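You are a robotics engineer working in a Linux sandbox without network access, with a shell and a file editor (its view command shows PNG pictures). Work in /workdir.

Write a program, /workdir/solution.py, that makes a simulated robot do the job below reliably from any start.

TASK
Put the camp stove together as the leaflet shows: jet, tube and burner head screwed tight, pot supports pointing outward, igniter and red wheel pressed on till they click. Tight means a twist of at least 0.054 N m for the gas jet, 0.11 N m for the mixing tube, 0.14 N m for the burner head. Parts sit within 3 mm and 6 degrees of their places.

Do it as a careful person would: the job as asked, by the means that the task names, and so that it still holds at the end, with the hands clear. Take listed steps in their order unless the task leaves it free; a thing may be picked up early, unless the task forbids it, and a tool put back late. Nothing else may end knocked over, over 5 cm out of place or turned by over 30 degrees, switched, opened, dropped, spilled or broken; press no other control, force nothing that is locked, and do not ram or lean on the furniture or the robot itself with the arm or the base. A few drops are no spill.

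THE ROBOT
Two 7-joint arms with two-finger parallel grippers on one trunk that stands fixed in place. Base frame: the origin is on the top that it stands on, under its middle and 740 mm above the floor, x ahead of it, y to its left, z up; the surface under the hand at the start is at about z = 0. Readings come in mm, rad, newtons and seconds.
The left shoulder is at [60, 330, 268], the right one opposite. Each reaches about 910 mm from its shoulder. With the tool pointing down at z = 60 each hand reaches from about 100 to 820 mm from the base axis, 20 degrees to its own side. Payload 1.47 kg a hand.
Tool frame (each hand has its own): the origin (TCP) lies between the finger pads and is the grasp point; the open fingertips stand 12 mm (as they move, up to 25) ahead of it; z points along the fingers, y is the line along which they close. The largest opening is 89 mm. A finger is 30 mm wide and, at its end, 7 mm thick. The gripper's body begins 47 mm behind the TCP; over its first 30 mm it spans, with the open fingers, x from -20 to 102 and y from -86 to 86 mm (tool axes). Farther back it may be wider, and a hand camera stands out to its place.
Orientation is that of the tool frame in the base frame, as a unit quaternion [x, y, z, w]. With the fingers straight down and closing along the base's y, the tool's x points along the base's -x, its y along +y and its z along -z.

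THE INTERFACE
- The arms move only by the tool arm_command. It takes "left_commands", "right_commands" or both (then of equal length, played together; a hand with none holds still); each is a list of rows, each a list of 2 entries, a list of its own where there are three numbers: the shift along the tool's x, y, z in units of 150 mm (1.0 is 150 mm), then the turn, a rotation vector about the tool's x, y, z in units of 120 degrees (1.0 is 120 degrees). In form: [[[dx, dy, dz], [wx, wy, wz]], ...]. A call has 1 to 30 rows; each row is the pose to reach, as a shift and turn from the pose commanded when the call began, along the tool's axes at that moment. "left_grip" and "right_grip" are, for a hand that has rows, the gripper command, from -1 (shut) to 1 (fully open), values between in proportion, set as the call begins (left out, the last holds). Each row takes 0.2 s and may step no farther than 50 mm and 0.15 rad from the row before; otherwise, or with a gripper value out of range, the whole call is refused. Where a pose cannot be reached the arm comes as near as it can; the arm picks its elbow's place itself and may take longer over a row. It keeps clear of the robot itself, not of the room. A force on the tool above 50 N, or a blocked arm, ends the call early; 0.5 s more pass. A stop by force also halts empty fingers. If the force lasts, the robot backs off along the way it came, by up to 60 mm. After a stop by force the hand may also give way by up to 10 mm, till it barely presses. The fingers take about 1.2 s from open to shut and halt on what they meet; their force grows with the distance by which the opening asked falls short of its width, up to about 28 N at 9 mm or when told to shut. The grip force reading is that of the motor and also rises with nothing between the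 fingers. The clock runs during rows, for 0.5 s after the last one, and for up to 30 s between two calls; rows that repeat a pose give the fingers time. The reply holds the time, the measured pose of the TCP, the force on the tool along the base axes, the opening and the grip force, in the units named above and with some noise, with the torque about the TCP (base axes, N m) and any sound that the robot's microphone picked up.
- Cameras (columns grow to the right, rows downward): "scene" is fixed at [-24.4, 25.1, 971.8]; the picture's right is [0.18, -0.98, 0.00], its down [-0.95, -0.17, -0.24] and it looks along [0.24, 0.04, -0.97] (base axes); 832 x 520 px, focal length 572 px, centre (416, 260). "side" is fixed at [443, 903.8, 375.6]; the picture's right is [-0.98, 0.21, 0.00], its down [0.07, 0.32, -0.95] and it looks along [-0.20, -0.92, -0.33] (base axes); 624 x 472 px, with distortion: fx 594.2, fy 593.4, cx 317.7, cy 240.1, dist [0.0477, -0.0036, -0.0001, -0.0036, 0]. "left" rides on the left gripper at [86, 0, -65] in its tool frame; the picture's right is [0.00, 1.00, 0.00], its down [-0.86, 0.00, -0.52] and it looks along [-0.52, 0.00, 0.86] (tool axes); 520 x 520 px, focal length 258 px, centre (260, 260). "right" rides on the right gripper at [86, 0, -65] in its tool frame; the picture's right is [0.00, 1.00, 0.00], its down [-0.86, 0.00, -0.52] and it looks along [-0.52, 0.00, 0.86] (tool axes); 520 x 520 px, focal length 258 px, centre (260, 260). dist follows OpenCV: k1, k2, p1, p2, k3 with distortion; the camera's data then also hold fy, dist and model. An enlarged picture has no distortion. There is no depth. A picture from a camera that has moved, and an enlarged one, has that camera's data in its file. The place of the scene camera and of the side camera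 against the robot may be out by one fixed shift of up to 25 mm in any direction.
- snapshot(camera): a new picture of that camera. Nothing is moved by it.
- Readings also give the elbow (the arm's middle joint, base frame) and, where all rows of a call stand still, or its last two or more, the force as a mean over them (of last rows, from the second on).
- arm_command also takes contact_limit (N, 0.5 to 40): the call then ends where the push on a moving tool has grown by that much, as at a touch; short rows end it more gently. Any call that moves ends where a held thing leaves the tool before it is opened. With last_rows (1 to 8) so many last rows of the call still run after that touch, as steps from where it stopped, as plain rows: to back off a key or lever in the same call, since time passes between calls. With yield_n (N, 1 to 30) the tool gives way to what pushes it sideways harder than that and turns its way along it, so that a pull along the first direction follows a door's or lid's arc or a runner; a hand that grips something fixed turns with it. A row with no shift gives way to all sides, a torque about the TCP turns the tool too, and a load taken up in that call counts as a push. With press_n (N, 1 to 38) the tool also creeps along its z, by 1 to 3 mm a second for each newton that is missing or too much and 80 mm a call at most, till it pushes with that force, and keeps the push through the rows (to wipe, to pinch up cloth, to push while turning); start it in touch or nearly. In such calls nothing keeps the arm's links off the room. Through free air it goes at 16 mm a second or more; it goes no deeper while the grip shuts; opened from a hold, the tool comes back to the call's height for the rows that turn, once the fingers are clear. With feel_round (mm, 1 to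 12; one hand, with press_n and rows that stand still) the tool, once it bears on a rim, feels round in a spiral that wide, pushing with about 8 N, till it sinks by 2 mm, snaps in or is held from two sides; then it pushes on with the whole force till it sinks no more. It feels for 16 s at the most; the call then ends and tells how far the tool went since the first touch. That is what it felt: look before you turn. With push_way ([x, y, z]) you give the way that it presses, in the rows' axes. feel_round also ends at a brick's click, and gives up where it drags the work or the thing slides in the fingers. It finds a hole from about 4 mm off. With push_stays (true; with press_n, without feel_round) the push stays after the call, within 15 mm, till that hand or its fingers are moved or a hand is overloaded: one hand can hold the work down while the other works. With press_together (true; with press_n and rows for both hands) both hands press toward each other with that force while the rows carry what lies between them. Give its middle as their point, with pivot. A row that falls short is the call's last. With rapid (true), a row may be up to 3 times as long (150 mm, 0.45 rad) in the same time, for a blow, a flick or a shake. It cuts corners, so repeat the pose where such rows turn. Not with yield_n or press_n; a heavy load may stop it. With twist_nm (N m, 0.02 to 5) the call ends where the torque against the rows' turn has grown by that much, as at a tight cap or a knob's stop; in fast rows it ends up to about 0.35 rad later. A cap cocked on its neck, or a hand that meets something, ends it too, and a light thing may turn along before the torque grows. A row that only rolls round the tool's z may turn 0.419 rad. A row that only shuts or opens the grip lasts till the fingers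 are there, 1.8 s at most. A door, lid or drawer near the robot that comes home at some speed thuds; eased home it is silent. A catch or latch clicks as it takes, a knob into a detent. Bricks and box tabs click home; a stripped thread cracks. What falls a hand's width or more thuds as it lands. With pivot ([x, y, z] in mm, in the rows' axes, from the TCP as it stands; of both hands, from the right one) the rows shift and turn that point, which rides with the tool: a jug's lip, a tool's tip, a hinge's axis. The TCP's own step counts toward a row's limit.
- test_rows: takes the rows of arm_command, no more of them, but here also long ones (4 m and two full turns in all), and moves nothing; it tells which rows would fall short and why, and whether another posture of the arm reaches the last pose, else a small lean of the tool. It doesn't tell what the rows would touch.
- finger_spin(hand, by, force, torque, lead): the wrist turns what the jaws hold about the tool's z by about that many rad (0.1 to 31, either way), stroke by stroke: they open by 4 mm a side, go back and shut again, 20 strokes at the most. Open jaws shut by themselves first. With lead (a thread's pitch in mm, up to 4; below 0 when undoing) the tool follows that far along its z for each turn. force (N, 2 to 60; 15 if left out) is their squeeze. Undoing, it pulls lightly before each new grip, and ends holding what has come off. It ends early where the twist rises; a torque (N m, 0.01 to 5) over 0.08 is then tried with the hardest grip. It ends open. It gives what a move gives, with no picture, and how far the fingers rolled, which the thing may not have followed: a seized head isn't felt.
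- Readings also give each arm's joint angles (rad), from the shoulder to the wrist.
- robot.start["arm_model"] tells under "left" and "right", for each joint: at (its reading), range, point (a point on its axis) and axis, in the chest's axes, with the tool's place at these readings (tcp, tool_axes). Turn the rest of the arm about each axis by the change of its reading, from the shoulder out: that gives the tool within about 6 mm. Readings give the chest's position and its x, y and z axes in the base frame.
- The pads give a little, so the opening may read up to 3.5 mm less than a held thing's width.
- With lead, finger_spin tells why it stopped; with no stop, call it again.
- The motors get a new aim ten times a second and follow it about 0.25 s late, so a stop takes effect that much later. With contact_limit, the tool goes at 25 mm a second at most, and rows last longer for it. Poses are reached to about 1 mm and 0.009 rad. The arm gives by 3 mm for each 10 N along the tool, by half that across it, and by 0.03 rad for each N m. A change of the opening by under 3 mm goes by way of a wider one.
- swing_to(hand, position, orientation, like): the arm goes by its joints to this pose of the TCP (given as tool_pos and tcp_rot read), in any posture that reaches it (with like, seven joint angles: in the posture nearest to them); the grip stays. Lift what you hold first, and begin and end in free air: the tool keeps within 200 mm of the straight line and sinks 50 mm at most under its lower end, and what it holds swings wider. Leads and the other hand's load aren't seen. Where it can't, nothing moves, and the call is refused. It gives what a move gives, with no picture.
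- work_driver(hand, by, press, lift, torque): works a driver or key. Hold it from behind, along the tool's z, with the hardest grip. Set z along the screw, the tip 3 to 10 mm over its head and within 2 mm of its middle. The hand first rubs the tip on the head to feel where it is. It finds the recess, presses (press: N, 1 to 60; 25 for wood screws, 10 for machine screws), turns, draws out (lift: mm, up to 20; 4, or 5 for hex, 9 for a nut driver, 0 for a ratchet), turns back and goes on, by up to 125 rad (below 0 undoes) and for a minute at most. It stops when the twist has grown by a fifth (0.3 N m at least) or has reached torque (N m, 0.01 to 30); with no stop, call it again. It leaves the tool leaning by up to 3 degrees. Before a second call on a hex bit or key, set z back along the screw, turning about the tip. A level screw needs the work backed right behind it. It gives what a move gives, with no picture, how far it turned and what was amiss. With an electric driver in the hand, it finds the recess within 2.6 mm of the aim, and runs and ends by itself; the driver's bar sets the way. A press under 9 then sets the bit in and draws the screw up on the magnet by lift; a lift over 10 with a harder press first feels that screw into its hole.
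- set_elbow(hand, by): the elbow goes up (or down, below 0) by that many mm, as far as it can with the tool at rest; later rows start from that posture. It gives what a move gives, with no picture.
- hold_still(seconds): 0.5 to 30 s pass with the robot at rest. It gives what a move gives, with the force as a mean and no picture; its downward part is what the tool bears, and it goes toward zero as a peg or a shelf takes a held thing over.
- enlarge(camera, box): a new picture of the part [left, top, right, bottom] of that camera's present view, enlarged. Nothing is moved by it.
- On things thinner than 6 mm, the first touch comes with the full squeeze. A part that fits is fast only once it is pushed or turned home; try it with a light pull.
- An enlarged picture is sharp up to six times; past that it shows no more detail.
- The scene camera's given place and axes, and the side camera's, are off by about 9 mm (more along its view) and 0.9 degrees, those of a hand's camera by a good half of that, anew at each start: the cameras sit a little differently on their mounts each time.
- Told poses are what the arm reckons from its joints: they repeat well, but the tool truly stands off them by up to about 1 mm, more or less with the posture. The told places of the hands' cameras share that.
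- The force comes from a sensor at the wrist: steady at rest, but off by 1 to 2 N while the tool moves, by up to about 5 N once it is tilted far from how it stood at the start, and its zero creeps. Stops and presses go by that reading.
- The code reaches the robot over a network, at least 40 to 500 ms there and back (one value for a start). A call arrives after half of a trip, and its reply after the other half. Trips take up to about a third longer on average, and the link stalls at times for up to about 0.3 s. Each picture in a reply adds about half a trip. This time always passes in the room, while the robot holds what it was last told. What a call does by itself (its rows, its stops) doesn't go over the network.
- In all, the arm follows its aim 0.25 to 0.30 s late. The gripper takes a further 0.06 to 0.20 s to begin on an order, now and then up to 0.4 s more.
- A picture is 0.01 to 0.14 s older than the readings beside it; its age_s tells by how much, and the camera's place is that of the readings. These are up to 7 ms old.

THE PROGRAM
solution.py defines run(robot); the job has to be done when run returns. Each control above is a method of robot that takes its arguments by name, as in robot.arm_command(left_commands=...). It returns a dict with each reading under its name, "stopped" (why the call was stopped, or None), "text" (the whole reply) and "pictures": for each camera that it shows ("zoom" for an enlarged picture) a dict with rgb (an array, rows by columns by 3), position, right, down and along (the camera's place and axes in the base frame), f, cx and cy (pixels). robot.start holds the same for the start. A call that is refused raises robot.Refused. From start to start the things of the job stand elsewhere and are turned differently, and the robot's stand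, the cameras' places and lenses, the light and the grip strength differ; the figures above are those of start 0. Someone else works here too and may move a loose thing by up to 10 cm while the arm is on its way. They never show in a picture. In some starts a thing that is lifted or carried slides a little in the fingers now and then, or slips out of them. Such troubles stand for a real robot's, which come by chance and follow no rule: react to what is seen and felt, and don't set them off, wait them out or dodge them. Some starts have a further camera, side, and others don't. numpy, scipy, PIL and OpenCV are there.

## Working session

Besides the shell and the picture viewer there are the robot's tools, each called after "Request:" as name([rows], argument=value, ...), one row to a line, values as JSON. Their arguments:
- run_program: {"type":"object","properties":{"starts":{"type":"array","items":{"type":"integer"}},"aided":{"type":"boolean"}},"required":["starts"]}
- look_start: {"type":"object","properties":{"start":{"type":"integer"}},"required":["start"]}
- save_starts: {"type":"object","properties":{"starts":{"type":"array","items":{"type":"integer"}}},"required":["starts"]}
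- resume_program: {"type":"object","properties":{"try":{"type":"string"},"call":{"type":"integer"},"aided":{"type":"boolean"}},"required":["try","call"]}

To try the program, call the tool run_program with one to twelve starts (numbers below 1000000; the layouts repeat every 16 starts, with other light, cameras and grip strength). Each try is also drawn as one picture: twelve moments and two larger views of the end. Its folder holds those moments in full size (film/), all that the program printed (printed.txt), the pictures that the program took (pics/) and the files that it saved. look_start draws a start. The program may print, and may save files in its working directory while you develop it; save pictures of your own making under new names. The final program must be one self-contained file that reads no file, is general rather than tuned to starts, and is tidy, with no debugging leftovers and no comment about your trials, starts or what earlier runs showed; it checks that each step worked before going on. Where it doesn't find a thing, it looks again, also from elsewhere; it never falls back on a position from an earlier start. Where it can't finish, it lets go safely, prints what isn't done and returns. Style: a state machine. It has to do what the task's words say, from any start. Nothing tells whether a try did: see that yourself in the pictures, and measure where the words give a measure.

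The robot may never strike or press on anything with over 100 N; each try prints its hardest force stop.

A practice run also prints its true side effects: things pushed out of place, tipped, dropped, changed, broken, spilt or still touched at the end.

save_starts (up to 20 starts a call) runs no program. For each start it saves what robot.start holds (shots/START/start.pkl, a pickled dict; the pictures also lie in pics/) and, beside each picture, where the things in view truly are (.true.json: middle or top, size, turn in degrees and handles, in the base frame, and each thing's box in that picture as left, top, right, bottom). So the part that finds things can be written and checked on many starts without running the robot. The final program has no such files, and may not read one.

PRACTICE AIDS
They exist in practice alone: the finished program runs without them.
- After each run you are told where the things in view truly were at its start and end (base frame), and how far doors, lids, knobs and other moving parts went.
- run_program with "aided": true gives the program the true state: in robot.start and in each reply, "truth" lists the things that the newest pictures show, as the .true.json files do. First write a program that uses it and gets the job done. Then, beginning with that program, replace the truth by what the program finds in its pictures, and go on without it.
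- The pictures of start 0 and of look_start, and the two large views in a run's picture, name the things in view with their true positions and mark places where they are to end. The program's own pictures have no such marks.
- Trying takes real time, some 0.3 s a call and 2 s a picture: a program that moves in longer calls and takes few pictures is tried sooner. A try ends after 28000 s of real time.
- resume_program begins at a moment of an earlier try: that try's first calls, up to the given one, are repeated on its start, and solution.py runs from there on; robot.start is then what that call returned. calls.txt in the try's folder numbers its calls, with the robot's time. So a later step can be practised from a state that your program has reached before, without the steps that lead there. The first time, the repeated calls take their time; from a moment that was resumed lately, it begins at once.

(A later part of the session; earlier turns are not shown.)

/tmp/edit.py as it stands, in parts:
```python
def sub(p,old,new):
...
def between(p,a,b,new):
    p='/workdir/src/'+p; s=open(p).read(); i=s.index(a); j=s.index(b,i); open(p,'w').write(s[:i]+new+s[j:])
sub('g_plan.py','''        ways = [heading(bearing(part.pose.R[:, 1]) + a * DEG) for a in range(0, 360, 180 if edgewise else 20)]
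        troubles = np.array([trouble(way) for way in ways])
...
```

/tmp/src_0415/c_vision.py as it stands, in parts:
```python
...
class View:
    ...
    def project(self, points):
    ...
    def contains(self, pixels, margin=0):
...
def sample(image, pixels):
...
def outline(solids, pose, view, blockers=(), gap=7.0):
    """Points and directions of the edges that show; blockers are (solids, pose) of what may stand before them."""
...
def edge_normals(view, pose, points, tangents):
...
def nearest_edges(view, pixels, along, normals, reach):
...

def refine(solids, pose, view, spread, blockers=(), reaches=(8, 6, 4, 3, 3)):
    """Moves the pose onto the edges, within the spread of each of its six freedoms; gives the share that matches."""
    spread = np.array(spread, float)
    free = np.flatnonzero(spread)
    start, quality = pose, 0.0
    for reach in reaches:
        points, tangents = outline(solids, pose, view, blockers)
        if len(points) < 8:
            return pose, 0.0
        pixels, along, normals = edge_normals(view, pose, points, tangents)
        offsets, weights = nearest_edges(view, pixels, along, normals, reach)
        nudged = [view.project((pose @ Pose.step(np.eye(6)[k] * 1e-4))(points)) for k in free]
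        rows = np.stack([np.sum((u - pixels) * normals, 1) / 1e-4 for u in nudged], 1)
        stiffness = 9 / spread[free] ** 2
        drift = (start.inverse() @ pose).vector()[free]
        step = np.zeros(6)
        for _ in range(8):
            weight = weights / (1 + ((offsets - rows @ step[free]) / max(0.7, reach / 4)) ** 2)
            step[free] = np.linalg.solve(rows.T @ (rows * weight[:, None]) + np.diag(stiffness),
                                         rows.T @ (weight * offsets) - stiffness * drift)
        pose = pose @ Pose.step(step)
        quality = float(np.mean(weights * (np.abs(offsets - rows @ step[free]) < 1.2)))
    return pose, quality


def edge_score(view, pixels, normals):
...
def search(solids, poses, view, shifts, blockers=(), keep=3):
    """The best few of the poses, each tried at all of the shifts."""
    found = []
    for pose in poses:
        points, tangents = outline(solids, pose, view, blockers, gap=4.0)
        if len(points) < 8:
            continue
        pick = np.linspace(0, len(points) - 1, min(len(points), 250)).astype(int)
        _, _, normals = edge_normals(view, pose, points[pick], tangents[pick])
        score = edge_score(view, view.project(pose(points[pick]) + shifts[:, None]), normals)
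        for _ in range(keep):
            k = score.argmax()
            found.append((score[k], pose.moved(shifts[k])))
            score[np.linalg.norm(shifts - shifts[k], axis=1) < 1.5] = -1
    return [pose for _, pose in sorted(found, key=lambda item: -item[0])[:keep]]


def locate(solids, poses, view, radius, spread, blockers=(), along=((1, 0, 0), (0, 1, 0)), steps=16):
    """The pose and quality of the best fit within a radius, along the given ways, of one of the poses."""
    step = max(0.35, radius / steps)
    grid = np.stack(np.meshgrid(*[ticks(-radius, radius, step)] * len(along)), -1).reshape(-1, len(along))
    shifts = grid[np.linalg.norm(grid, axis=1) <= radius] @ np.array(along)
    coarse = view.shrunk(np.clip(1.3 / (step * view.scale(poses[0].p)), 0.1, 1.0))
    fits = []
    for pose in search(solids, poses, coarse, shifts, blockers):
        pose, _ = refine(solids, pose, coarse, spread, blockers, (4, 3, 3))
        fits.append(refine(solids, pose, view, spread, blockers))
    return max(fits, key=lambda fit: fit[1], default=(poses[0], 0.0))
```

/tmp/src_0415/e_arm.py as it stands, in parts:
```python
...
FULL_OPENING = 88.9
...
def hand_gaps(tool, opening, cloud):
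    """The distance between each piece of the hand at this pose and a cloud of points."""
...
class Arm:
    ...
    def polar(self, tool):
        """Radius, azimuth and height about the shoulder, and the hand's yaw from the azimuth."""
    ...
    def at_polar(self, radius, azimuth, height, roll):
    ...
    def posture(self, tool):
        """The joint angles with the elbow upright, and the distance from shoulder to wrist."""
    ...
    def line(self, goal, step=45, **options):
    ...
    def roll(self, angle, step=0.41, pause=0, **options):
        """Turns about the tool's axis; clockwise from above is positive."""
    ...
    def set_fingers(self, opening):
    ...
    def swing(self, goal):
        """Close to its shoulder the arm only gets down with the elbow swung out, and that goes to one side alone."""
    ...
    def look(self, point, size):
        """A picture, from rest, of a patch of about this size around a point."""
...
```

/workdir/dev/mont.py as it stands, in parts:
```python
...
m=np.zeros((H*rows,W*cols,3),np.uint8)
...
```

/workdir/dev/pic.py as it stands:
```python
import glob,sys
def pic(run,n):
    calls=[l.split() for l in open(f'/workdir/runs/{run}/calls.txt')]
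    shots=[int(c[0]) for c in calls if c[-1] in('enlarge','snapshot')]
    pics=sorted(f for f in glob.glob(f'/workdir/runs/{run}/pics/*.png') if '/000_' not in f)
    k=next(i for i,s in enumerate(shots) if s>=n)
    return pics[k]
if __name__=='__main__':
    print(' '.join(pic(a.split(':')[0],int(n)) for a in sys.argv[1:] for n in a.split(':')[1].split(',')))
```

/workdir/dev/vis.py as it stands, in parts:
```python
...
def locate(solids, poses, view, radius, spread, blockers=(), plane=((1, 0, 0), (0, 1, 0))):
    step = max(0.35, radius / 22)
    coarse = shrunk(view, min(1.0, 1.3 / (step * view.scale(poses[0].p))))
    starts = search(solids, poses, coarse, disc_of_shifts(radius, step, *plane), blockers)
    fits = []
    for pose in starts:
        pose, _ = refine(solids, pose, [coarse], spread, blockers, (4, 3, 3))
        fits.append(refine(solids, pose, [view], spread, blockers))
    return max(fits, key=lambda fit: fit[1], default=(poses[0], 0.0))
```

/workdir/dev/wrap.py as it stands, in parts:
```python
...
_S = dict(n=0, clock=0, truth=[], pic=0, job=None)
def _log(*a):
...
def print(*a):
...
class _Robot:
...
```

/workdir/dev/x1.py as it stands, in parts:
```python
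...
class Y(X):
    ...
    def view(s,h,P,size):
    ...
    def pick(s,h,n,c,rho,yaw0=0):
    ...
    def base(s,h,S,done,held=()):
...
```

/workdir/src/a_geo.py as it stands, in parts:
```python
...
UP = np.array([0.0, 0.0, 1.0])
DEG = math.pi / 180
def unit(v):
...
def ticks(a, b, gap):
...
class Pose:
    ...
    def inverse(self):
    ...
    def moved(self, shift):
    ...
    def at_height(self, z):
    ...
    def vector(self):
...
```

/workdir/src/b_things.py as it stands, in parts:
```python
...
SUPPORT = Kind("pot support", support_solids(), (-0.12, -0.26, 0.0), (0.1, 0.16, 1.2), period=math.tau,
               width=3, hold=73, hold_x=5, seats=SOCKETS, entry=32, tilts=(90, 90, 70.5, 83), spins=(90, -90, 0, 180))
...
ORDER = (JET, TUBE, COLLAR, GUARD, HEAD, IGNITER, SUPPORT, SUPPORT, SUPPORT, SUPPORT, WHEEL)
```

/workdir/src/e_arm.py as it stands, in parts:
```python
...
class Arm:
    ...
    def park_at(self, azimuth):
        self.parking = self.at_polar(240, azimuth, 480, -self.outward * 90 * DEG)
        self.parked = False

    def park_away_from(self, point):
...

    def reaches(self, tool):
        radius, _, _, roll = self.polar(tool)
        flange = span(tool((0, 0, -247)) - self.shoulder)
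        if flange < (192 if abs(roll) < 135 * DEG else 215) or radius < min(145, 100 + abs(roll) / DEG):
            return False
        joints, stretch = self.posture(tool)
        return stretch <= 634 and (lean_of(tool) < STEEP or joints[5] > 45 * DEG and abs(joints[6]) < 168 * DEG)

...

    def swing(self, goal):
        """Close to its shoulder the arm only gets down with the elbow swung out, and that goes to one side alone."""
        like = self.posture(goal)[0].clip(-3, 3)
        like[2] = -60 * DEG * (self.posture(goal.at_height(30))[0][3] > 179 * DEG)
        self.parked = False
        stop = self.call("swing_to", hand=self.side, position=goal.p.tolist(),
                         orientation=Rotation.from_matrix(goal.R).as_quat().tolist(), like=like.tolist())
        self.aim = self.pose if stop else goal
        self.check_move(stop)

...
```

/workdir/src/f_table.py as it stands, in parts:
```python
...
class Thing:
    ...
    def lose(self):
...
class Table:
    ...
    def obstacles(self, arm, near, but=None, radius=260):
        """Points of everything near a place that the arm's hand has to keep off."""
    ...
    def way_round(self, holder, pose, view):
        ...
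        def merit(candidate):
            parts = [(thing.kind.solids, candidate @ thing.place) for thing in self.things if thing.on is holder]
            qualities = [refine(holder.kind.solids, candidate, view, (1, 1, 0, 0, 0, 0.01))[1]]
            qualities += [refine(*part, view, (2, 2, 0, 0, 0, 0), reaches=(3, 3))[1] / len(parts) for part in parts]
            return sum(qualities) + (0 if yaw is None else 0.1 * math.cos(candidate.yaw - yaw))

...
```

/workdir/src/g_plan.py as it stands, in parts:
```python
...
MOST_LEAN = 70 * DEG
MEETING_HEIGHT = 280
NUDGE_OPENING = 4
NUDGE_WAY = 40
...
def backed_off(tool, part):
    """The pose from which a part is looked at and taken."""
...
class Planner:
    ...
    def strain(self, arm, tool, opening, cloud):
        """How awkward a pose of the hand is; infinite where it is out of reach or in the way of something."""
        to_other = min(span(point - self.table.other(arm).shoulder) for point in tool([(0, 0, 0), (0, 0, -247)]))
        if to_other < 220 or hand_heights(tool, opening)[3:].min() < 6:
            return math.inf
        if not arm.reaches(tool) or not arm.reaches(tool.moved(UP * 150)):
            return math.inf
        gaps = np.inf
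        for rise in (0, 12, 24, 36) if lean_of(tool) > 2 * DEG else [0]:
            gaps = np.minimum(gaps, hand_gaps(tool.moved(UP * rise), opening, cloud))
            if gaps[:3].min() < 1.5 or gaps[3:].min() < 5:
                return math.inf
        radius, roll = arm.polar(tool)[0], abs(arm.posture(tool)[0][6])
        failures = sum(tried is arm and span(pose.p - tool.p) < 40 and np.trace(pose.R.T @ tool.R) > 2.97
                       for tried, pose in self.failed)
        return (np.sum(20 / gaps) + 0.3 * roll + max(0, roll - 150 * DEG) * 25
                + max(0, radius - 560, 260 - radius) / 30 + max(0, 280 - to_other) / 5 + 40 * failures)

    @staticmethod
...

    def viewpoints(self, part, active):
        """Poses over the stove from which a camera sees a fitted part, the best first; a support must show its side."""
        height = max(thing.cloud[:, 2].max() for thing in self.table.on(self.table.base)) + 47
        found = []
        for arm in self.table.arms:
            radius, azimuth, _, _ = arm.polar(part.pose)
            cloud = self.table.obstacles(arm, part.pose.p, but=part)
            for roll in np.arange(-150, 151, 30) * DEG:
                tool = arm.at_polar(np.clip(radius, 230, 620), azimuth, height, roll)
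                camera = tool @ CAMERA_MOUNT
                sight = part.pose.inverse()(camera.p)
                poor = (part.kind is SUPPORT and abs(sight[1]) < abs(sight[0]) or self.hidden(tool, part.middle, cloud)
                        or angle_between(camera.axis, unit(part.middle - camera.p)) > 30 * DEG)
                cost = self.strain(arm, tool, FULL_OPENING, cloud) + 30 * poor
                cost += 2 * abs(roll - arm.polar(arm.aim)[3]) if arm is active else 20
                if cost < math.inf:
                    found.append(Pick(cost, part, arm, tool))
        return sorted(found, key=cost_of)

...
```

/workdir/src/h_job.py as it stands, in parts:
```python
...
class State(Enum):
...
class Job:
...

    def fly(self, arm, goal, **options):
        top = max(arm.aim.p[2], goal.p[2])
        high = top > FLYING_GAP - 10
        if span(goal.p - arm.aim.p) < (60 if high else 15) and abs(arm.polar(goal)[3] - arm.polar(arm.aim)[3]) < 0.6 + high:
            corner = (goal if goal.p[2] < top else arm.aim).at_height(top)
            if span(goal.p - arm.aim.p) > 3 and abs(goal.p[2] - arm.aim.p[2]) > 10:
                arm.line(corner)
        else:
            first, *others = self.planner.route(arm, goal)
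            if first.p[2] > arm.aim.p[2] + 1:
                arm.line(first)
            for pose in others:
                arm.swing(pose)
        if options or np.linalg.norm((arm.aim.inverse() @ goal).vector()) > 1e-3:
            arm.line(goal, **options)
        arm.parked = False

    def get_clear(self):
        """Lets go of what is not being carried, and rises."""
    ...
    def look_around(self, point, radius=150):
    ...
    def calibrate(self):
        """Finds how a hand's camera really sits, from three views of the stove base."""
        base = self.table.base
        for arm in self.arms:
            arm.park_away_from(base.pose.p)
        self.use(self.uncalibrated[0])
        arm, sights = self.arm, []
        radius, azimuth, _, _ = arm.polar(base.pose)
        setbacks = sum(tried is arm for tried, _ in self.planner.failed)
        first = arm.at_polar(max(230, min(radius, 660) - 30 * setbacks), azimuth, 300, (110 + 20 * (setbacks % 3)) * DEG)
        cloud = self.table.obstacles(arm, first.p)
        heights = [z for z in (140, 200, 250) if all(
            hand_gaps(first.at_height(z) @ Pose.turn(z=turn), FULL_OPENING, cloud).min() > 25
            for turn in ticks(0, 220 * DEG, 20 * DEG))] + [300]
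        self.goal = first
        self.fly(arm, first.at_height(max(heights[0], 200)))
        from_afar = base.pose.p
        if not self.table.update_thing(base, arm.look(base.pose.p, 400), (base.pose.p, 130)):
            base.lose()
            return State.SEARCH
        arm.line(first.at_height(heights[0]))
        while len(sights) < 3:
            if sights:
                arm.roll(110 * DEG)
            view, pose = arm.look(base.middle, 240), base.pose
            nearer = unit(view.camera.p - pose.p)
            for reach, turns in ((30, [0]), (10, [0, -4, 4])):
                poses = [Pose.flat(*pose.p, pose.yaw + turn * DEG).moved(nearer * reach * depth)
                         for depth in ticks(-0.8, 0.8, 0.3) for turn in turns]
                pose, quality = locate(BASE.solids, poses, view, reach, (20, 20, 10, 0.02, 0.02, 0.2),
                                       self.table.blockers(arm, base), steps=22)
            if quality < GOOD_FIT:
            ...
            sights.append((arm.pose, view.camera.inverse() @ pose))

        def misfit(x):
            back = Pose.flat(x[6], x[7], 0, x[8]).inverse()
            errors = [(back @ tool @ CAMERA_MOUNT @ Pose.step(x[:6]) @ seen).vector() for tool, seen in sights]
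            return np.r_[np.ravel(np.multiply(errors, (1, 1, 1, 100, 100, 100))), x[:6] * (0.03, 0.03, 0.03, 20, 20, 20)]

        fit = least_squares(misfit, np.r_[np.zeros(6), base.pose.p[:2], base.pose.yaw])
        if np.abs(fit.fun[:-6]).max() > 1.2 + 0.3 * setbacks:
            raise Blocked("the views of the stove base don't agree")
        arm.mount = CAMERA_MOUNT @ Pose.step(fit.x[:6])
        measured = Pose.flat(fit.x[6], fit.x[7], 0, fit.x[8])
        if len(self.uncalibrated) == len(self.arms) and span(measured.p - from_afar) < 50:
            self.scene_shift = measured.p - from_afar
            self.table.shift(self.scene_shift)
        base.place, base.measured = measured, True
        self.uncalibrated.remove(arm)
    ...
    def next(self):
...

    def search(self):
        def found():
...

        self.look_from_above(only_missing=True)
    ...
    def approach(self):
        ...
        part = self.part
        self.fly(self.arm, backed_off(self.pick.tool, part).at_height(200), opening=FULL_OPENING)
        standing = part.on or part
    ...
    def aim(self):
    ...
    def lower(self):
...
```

```bash
cd /workdir; python3 dev/mont.py /tmp/m.png 4 s=0.75 $(python3 dev/pic.py 028_start37:52,199,321 028_start38:51,55,84,199 028_start44:52,149 028_start32:50,182 028_start35:50) && python3 -c "
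import cv2;print(cv2.imread('/tmp/m.png').shape)"
```

```text
(1170, 1560, 3)
```

View /tmp/m.png

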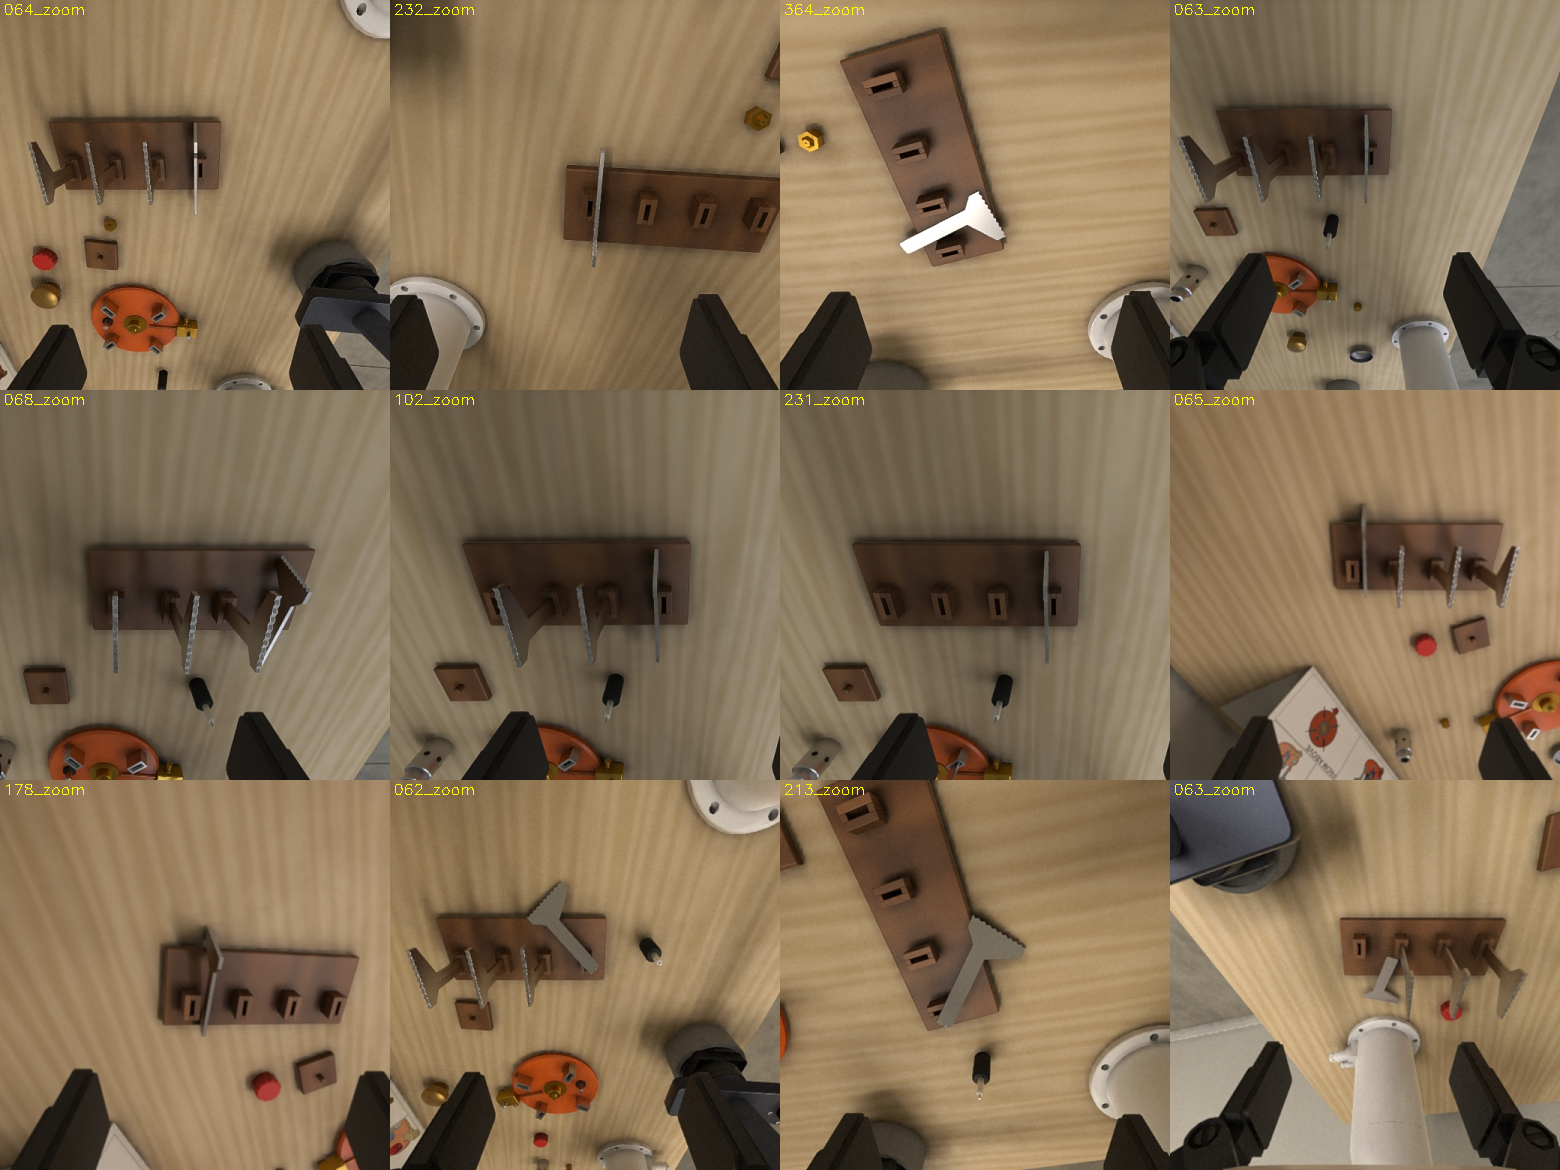

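```bash
cd /workdir; for r in 027_start5 028_start37; do echo "== $r"; n=$(grep -n 'blocked' runs/$r/log.txt | head -1 | cut -d: -f1); sed -n "$((n-14)),$((n+12))p" runs/$r/log.txt | grep -v cpu | cut -c1-230; done; ls runs/028_start37 | head -20
```

```text
== 027_start5
== GRASP pot support effort=9
  182 t=296 r arm_c comma=1 grip=-0.55 p=[ 214.  -179.2   60. ] yaw=-149 tilt=1.0 F=[ 0.   0.  -0.2] Tz=0.000 w=19.6 j7=-154 j3=-24  
  183 t=297 r arm_c comma=4 p=[ 226.9 -169.8   45.2] yaw=-171 tilt=4.2 F=[-0.8 -2.   3.4] Tz=0.030 w=21.2 j7=-138 j3=-24  
  184 t=298 r arm_c comma=2 p=[ 225.8 -170.3   44.1] yaw=-171 tilt=4.1 F=[ 0.1 -1.1  1.4] Tz=-0.010 w=20.3 j7=-138 j3=-24  
  185 t=299 r arm_c comma=2 conta=5 p=[ 225.1 -169.9   42.2] yaw=-171 tilt=4.1 F=[ 0.   0.  -0.2] Tz=-0.010 w=19.6 j7=-138 j3=-24 stopped in row 2 (right hand): the force on the tool changed by as much as was asked; the  
PRINT grasp: the fingers met something on the way to the pot support
== RECOVER pot support effort=10
  186 t=302 r arm_c comma=8 p=[ 225.1 -170.4  199.8] yaw=-171 tilt=4.2 F=[-0.2  0.3 -0.2] Tz=-0.010 w=19.6 j7=-136 j3=-16  
== NEXT pot support effort=11
== APPROACH pot support effort=12
   pick pot support right cost=79.7 p=[ 194.4 -174.    31.8] r=206 roll=-41 lean=4
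  187 t=307 r swing  p=[ 196.  -176.5  200.1] yaw=8 tilt=3.7 F=[-0.1  0.1 -0.1] Tz=-0.020 w=19.6 j7=51 j3=-15 stopped (right hand): the arm was blocked (forearm on something outside); the commanded po 
PRINT approach: stopped (right hand): the arm was blocked (forearm on something outside); the commanded pose is now the measured one
== RECOVER pot support effort=13
  188 t=308 r arm_c comma=1 p=[ 196.1 -176.4  200.2] yaw=8 tilt=3.8 F=[-0.1  0.1 -0.1] Tz=0.000 w=19.6 j7=51 j3=-15  
== NEXT pot support effort=14
== APPROACH pot support effort=15
   pick pot support right cost=102.9 p=[ 226.  -169.2   31.8] r=231 roll=145 lean=4
  189 t=313 r swing  p=[ 226.3 -171.1  199.9] yaw=-171 tilt=3.9 F=[ 0.   0.1 -0.2] Tz=0.000 w=19.6 j7=-148 j3=-1  
  190 t=315 r arm_c comma=1 grip=1.0 p=[ 226.4 -171.   200.1] yaw=-171 tilt=3.9 F=[ 0.   0.1 -0.2] Tz=-0.010 w=88.7 j7=-148 j3=-1  
  191 t=316 r arm_c comma=1 p=[ 226.4 -171.   200.1] yaw=-171 tilt=3.9 F=[ 0.1  0.1 -0.2] Tz=-0.010 w=88.7 j7=-148 j3=-1  
== 028_start37
PRINT pot support: 0.1 mm high, 1.0 mm aside, leaning by 3.9 degrees
== NEXT pot support effort=1
== APPROACH pot support effort=2
   pick pot support right cost=14.2 p=[193.7 -87.3  30.8] r=277 roll=39 lean=4 push=[]
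  195 t=299 r arm_c comma=1 p=[327.4  97.3 179.9] yaw=58 tilt=0.3 F=[ 0.  -0.3 -0.7] Tz=0.010 w=88.7 j7=1 j3=5  
  196 t=301 r swing  p=[195.2 -85.5 200.5] yaw=100 tilt=3.9 F=[-0.2 -0.3 -0.1] Tz=0.010 w=88.7 j7=-40 j3=-0  
  197 t=302 r arm_c comma=1 grip=1.0 p=[195.3 -85.3 200.6] yaw=100 tilt=4.2 F=[0.  0.1 0.2] Tz=0.010 w=88.7 j7=-40 j3=-0  
  198 t=302 r arm_c comma=1 p=[195.3 -85.4 200.6] yaw=100 tilt=4.2 F=[0.  0.1 0.1] Tz=0.000 w=88.7 j7=-40 j3=-0  
   [199] seen: slotted rest [ 285.9 -128.5] ERR=[-1.1  0.5 -0.2]; gas jet [323.6 -37.3] ERR=[-1.4  0.7 -0. ]; pot support [213.6 -82.2] ERR=[ 1.1 -4.6 -6.6] | missing: ['mixing tube']
== AIM pot support effort=3
   pick pot support right cost=84.4 p=[ 196.9 -182.8   40.3] r=201 roll=-19 lean=0 push=[22.9 12.3  0. ]
  200 t=313 r swing  p=[ 200.6 -179.2  186.6] yaw=32 tilt=0.5 F=[0.  0.5 0.2] Tz=0.000 w=88.7 j7=39 j3=-25 stopped (right hand): the arm was blocked (forearm on something outside); the commanded po 
PRINT aim: stopped (right hand): the arm was blocked (forearm on something outside); the commanded pose is now the measured one
== RECOVER pot support effort=4
  201 t=315 r arm_c comma=1 p=[ 199.9 -179.3  198.3] yaw=32 tilt=0.4 F=[-0.2  0.2 -0.2] Tz=0.000 w=88.7 j7=39 j3=-24  
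== NEXT pot support effort=5
== APPROACH pot support effort=6
   pick pot support right cost=87.6 p=[ 188.4 -180.1   43.2] r=197 roll=-1 lean=14 push=[17.3 19.4  0. ]
  202 t=317 r arm_c comma=3 grip=1.0 p=[ 200.1 -167.1  198.6] yaw=48 tilt=13.8 F=[ 0.1 -0.5  0.3] Tz=0.000 w=88.7 j7=23 j3=-33  
  203 t=318 r arm_c comma=1 p=[ 200.  -167.2  198.6] yaw=48 tilt=13.7 F=[ 0.  -0.4  0.5] Tz=0.000 w=88.7 j7=24 j3=-33  
   [204] seen: pot support [200.7 -86.9] ERR=[-6.6 -8.6 -9.2] | missing: ['mixing tube']
calls.txt
film
film.png
log.txt
ov_003_table.jpg
ov_009_base.jpg
ov_012_base.jpg
ov_015_base.jpg
ov_023_base.jpg
ov_026_base.jpg
ov_029_base.jpg
ov_034_table.jpg
ov_038_rest.jpg
ov_040_support.jpg
ov_052_table.jpg
ov_056_table.jpg
ov_059_rest.jpg
ov_061_support.jpg
ov_066_table.jpg
ov_069_rest.jpg
```

```bash
cd /workdir; ls runs/028_start37/film runs/027_start5/film; sed -n '199,203p' runs/028_start37/calls.txt; sed -n '186,189p' runs/027_start5/calls.txt; python3 dev/mont.py /tmp/m.png 3 s=0.6 runs/028_start37/pics/000_scene.png $(ls runs/028_start37/film/* | sed -n '7,9p') $(ls runs/027_start5/film/* | sed -n '7,8p')
```

```text
runs/027_start5/film:
00_0s.png
01_21s.png
02_46s.png
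03_62s.png
04_92s.png
05_114s.png
06_153s.png
07_180s.png
08_223s.png
09_264s.png
10_330s.png
11_386s.png

runs/028_start37/film:
00_0s.png
01_27s.png
02_52s.png
03_74s.png
04_99s.png
05_125s.png
06_173s.png
07_215s.png
08_273s.png
09_351s.png
10_444s.png
11_561s.png
199 302.7 s enlarge
200 313.3 s swing_to
201 315.0 s arm_command
202 316.9 s arm_command
203 317.8 s arm_command
186 301.6 s arm_command
187 307.4 s swing_to
188 308.3 s arm_command
189 313.0 s swing_to
```

View /tmp/m.png

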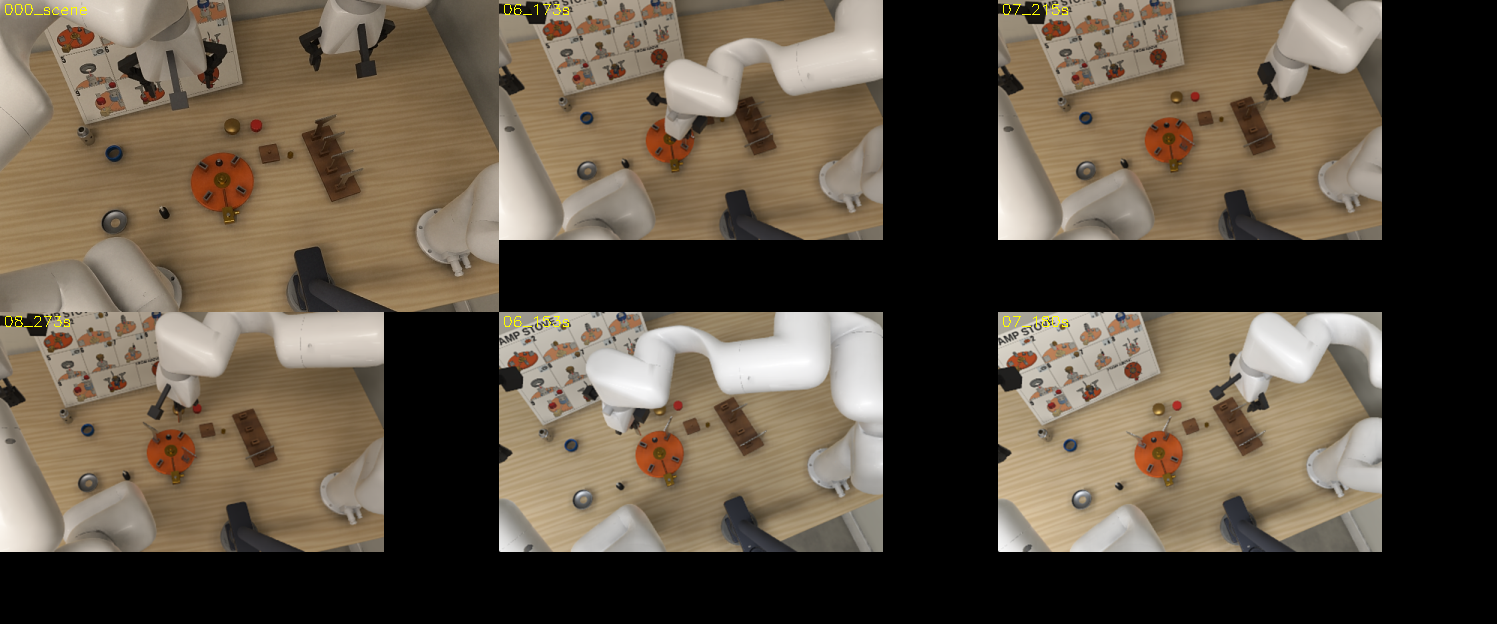

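```bash
cd /workdir; python3 dev/mont.py /tmp/m.png 4 s=0.47 $(for s in 0 1 2 3 4 5 6 7 8 9 10 11 12 13 14 15; do ls shots/$s/pics/000_scene.png; done)
```

```text
(no output)
```

View /tmp/m.png

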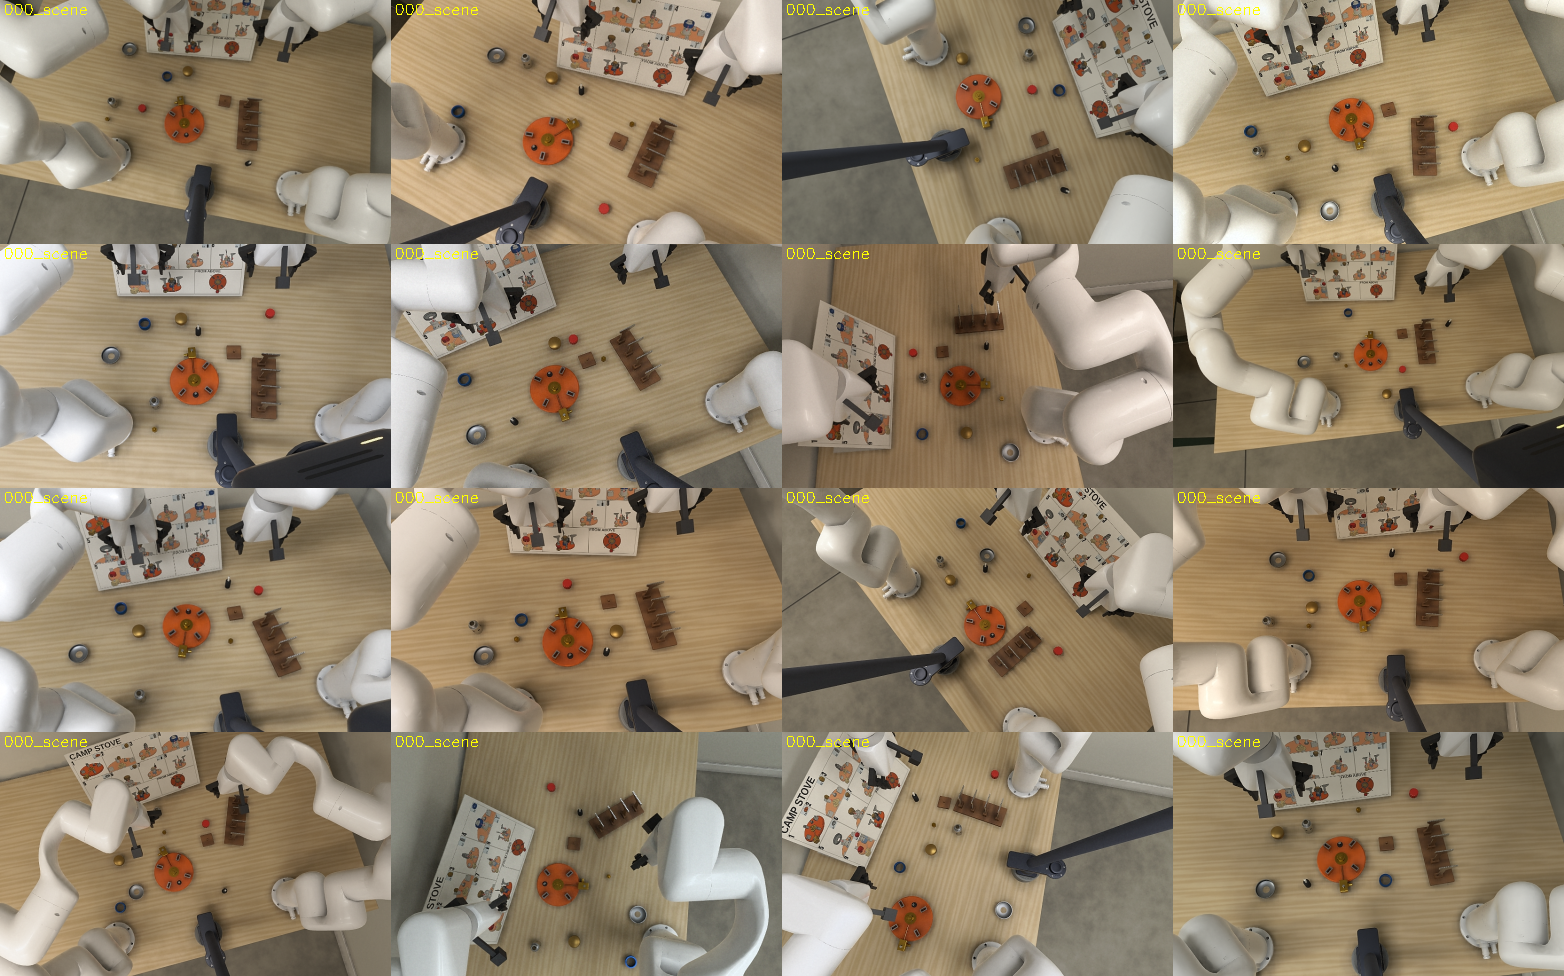

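```bash
cd /workdir; cp -r src /tmp/src_0445; cat /tmp/e.py; cat /tmp/e.py - > /tmp/edit.py <<'EOF'
# ---- elbow only where the pose to come needs it
between('e_arm.py', "    def swing(self, goal):", "        self.parked = False\n        stop", '''    def swing(self, goal, onward=None):
        """Close to its shoulder the arm only gets onward with the elbow swung out, and that goes to one side alone."""
        like = self.posture(goal)[0].clip(-3, 3)
        like[2] = -60 * DEG * self.cramped(onward or goal)
''')
sub('e_arm.py', "    def reaches(self, tool):", '''    def cramped(self, tool):
        return self.posture(tool)[0][3] > 179 * DEG

    def reaches(self, tool):''')
sub('h_job.py', "    def fly(self, arm, goal, **options):", "    def fly(self, arm, goal, onward=None, **options):")
sub('h_job.py', "                arm.swing(pose)\n", "                arm.swing(pose, onward if pose is others[-1] else None)\n")
sub('h_job.py', "backed_off(self.pick.tool, part).at_height(200), opening=FULL_OPENING)", "backed_off(self.pick.tool, part).at_height(200), self.goal, opening=FULL_OPENING)")
sub('g_plan.py', "+ max(0, 280 - to_other) / 5 + 40 * failures)", "+ max(0, 280 - to_other) / 5\n                + 10 * arm.cramped(tool) + 40 * failures)")

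# ---- several views
between('c_vision.py', "def refine(", "def search(", '''def edge_misfit(solids, pose, view, free, blockers, reach):
    """How far each point of the outline is off an edge, how clear that edge is, and how each freedom moves the point."""
    points, tangents = outline(solids, pose, view, blockers)
    if len(points) < 8:
        return np.zeros(1), np.zeros(1), np.zeros((1, len(free)))
    pixels, along, normals = edge_normals(view, pose, points, tangents)
    nudged = [view.project((pose @ Pose.step(np.eye(6)[k] * 1e-4))(points)) for k in free]
    return (*nearest_edges(view, pixels, along, normals, reach),
            np.stack([np.sum((u - pixels) * normals, 1) / 1e-4 for u in nudged], 1))


def refine(solids, pose, views, spread, blockers=(), reaches=(8, 6, 4, 3, 3)):
    """Moves the pose onto the edges, within the spread of each of its six freedoms; gives the share that matches."""
    spread = np.array(spread, float)
    free = np.flatnonzero(spread)
    start, quality = pose, 0.0
    for reach in reaches:
        misfits = [edge_misfit(solids, pose, view, free, blockers, reach) for view in views]
        offsets, weights, rows = (np.concatenate(column) for column in zip(*misfits))
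        stiffness = 9 / spread[free] ** 2
        drift = (start.inverse() @ pose).vector()[free]
        step = np.zeros(6)
        for _ in range(8):
            weight = weights / (1 + ((offsets - rows @ step[free]) / max(0.7, reach / 4)) ** 2)
            step[free] = np.linalg.solve(rows.T @ (rows * weight[:, None]) + np.diag(stiffness),
                                         rows.T @ (weight * offsets) - stiffness * drift)
        pose = pose @ Pose.step(step)
        quality = float(np.mean(weights * (np.abs(offsets - rows @ step[free]) < 1.2)))
    return pose, quality


def edge_strength(view, pixels, normals):
    gx, gy = (sample(slope, pixels) for slope in view.slopes)
    across = np.linalg.norm(gx * normals[..., :1] + gy * normals[..., 1:], axis=-1)
    along = np.linalg.norm(gy * normals[..., :1] - gx * normals[..., 1:], axis=-1)
    return np.tanh((across - along).clip(0) / 0.025) * view.contains(pixels)


''')
sub('c_vision.py', "score = edge_score(view, view.project(pose(points[pick]) + shifts[:, None]), normals)", "score = edge_strength(view, view.project(pose(points[pick]) + shifts[:, None]), normals).mean(-1)")
sub('c_vision.py', "refine(solids, pose, coarse, spread", "refine(solids, pose, [coarse], spread")
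sub('c_vision.py', "fits.append(refine(solids, pose, view, spread", "fits.append(refine(solids, pose, [view], spread")
sub('f_table.py', "refine(holder.kind.solids, candidate, view, (1", "refine(holder.kind.solids, candidate, [view], (1")
sub('f_table.py', "refine(*part, view, (2", "refine(*part, [view], (2")

sub('g_plan.py', "    def viewpoints(self, part, active):", '''    def overlook(self, arm, point):
        """The lowest pose over a place from which the hand can roll on, so that its camera sees it from three sides."""
        radius, azimuth, _, _ = arm.polar(Pose(point))
        setbacks = self.setbacks(arm)
        top = arm.at_polar(max(230, min(radius, 660) - 30 * setbacks), azimuth, 300, (110 + 20 * (setbacks % 3)) * DEG)
        cloud = self.table.obstacles(arm, top.p)
        return next((pose for pose in map(top.at_height, (140, 200, 250)) if all(
            hand_gaps(pose @ Pose.turn(z=turn), FULL_OPENING, cloud).min() > 25
            for turn in ticks(0, 2 * VIEW_TURN, 20 * DEG))), top)

    def setbacks(self, arm):
        return sum(tried is arm for tried, _ in self.failed)

    def viewpoints(self, part, active):''')
sub('g_plan.py', "MEETING_HEIGHT = 280\n", "VIEW_TURN = 110 * DEG\nMEETING_HEIGHT = 280\n")
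between('h_job.py', "        radius, azimuth, _, _ = arm.polar(base.pose)\n        setbacks", "        from_afar = base.pose.p", '''        self.goal = first = self.planner.overlook(arm, base.pose.p)
        self.fly(arm, first.at_height(max(first.p[2], 200)))
''')
sub('h_job.py', "arm.line(first.at_height(heights[0]))", "arm.line(first)")
sub('h_job.py', "arm.roll(110 * DEG)", "arm.roll(VIEW_TURN)")
sub('h_job.py', "1.2 + 0.3 * setbacks", "1.2 + 0.3 * self.planner.setbacks(arm)")
EOF
python3 /tmp/edit.py; grep -n "edge_score\|refine(" src/*.py dev/wrap.py
cat > dev/x7.py <<'EOF'


import pickle
def run(robot):
    job = _S['job'] = Job(_Robot(robot))
    rng = np.random.default_rng(int(abs(robot.start["left_tool_pos"][0]) * 10) + 1)
    try:
        state = State.SURVEY
        while state is not State.APPROACH:
            if len(job.uncalibrated) == 2: job.uncalibrated = job.arms[::-1]
            if len(job.uncalibrated) == 1: job.uncalibrated = []
            state = getattr(job, state.name.lower())()
        for t in job.table.things:
            if t.kind in ORDER and t.kind is not SUPPORT: t.done = True
        while state is not State.CARRY:
            state = getattr(job, state.name.lower())()
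        arm, part = job.arm, job.part
        rise = rng.uniform(10, 115); side = rng.uniform(0, 25) * (rng.random() < 0.7)
        way = unit((job.table.base.pose.p - arm.aim.p) * (1, 1, 0))
        arm.line(arm.aim.moved(UP * rise + way * side))
        spot = arm.aim.at_height(0).p
        with suppress(Blocked, Lost): arm.line(arm.aim.moved(UP * 30 + way * side), step=10, opening=10)
        arm.load = None; arm.squeezing = False; part.lose(); job.last_seen = spot
        job.get_clear(); arm.set_fingers(FULL_OPENING); job.look_around(spot, 200)
        point = part.middle if part.known else spot
        job.fly(arm, job.planner.overlook(arm, point))
        views = []
        for k in range(3):
            if k: arm.roll(VIEW_TURN)
            v = arm.look(point, 190); views.append((v.rgb, v.camera.p, v.camera.R, v.f, *(v.centre + 0.5)))
        pickle.dump(dict(views=views, point=point, known=part.known, truth=_S['truth'], me=job.table.things.index(part),
                         things=[(t.kind.name, t.pose.p, t.pose.R) if t.known else None for t in job.table.things]), open("study.pkl", "wb"))
    except Exception:
        _log(_tb.format_exc()); builtins.print(_tb.format_exc())
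_S['limit']=80
EOF
./build.sh dev dev/x7.py
```

```text
def sub(p,old,new):
    p='/workdir/src/'+p; s=open(p).read(); assert s.count(old)==1,(p,s.count(old),old); open(p,'w').write(s.replace(old,new))
def between(p,a,b,new):
    p='/workdir/src/'+p; s=open(p).read(); i=s.index(a); j=s.index(b,i); open(p,'w').write(s[:i]+new+s[j:])
src/c_vision.py:141:def refine(solids, pose, views, spread, blockers=(), reaches=(8, 6, 4, 3, 3)):
src/c_vision.py:193:        pose, _ = refine(solids, pose, [coarse], spread, blockers, (4, 3, 3))
src/c_vision.py:194:        fits.append(refine(solids, pose, [view], spread, blockers))
src/f_table.py:201:            qualities = [refine(holder.kind.solids, candidate, [view], (1, 1, 0, 0, 0, 0.01))[1]]
src/f_table.py:202:            qualities += [refine(*part, [view], (2, 2, 0, 0, 0, 0), reaches=(3, 3))[1] / len(parts) for part in parts]
2299 solution.py
```

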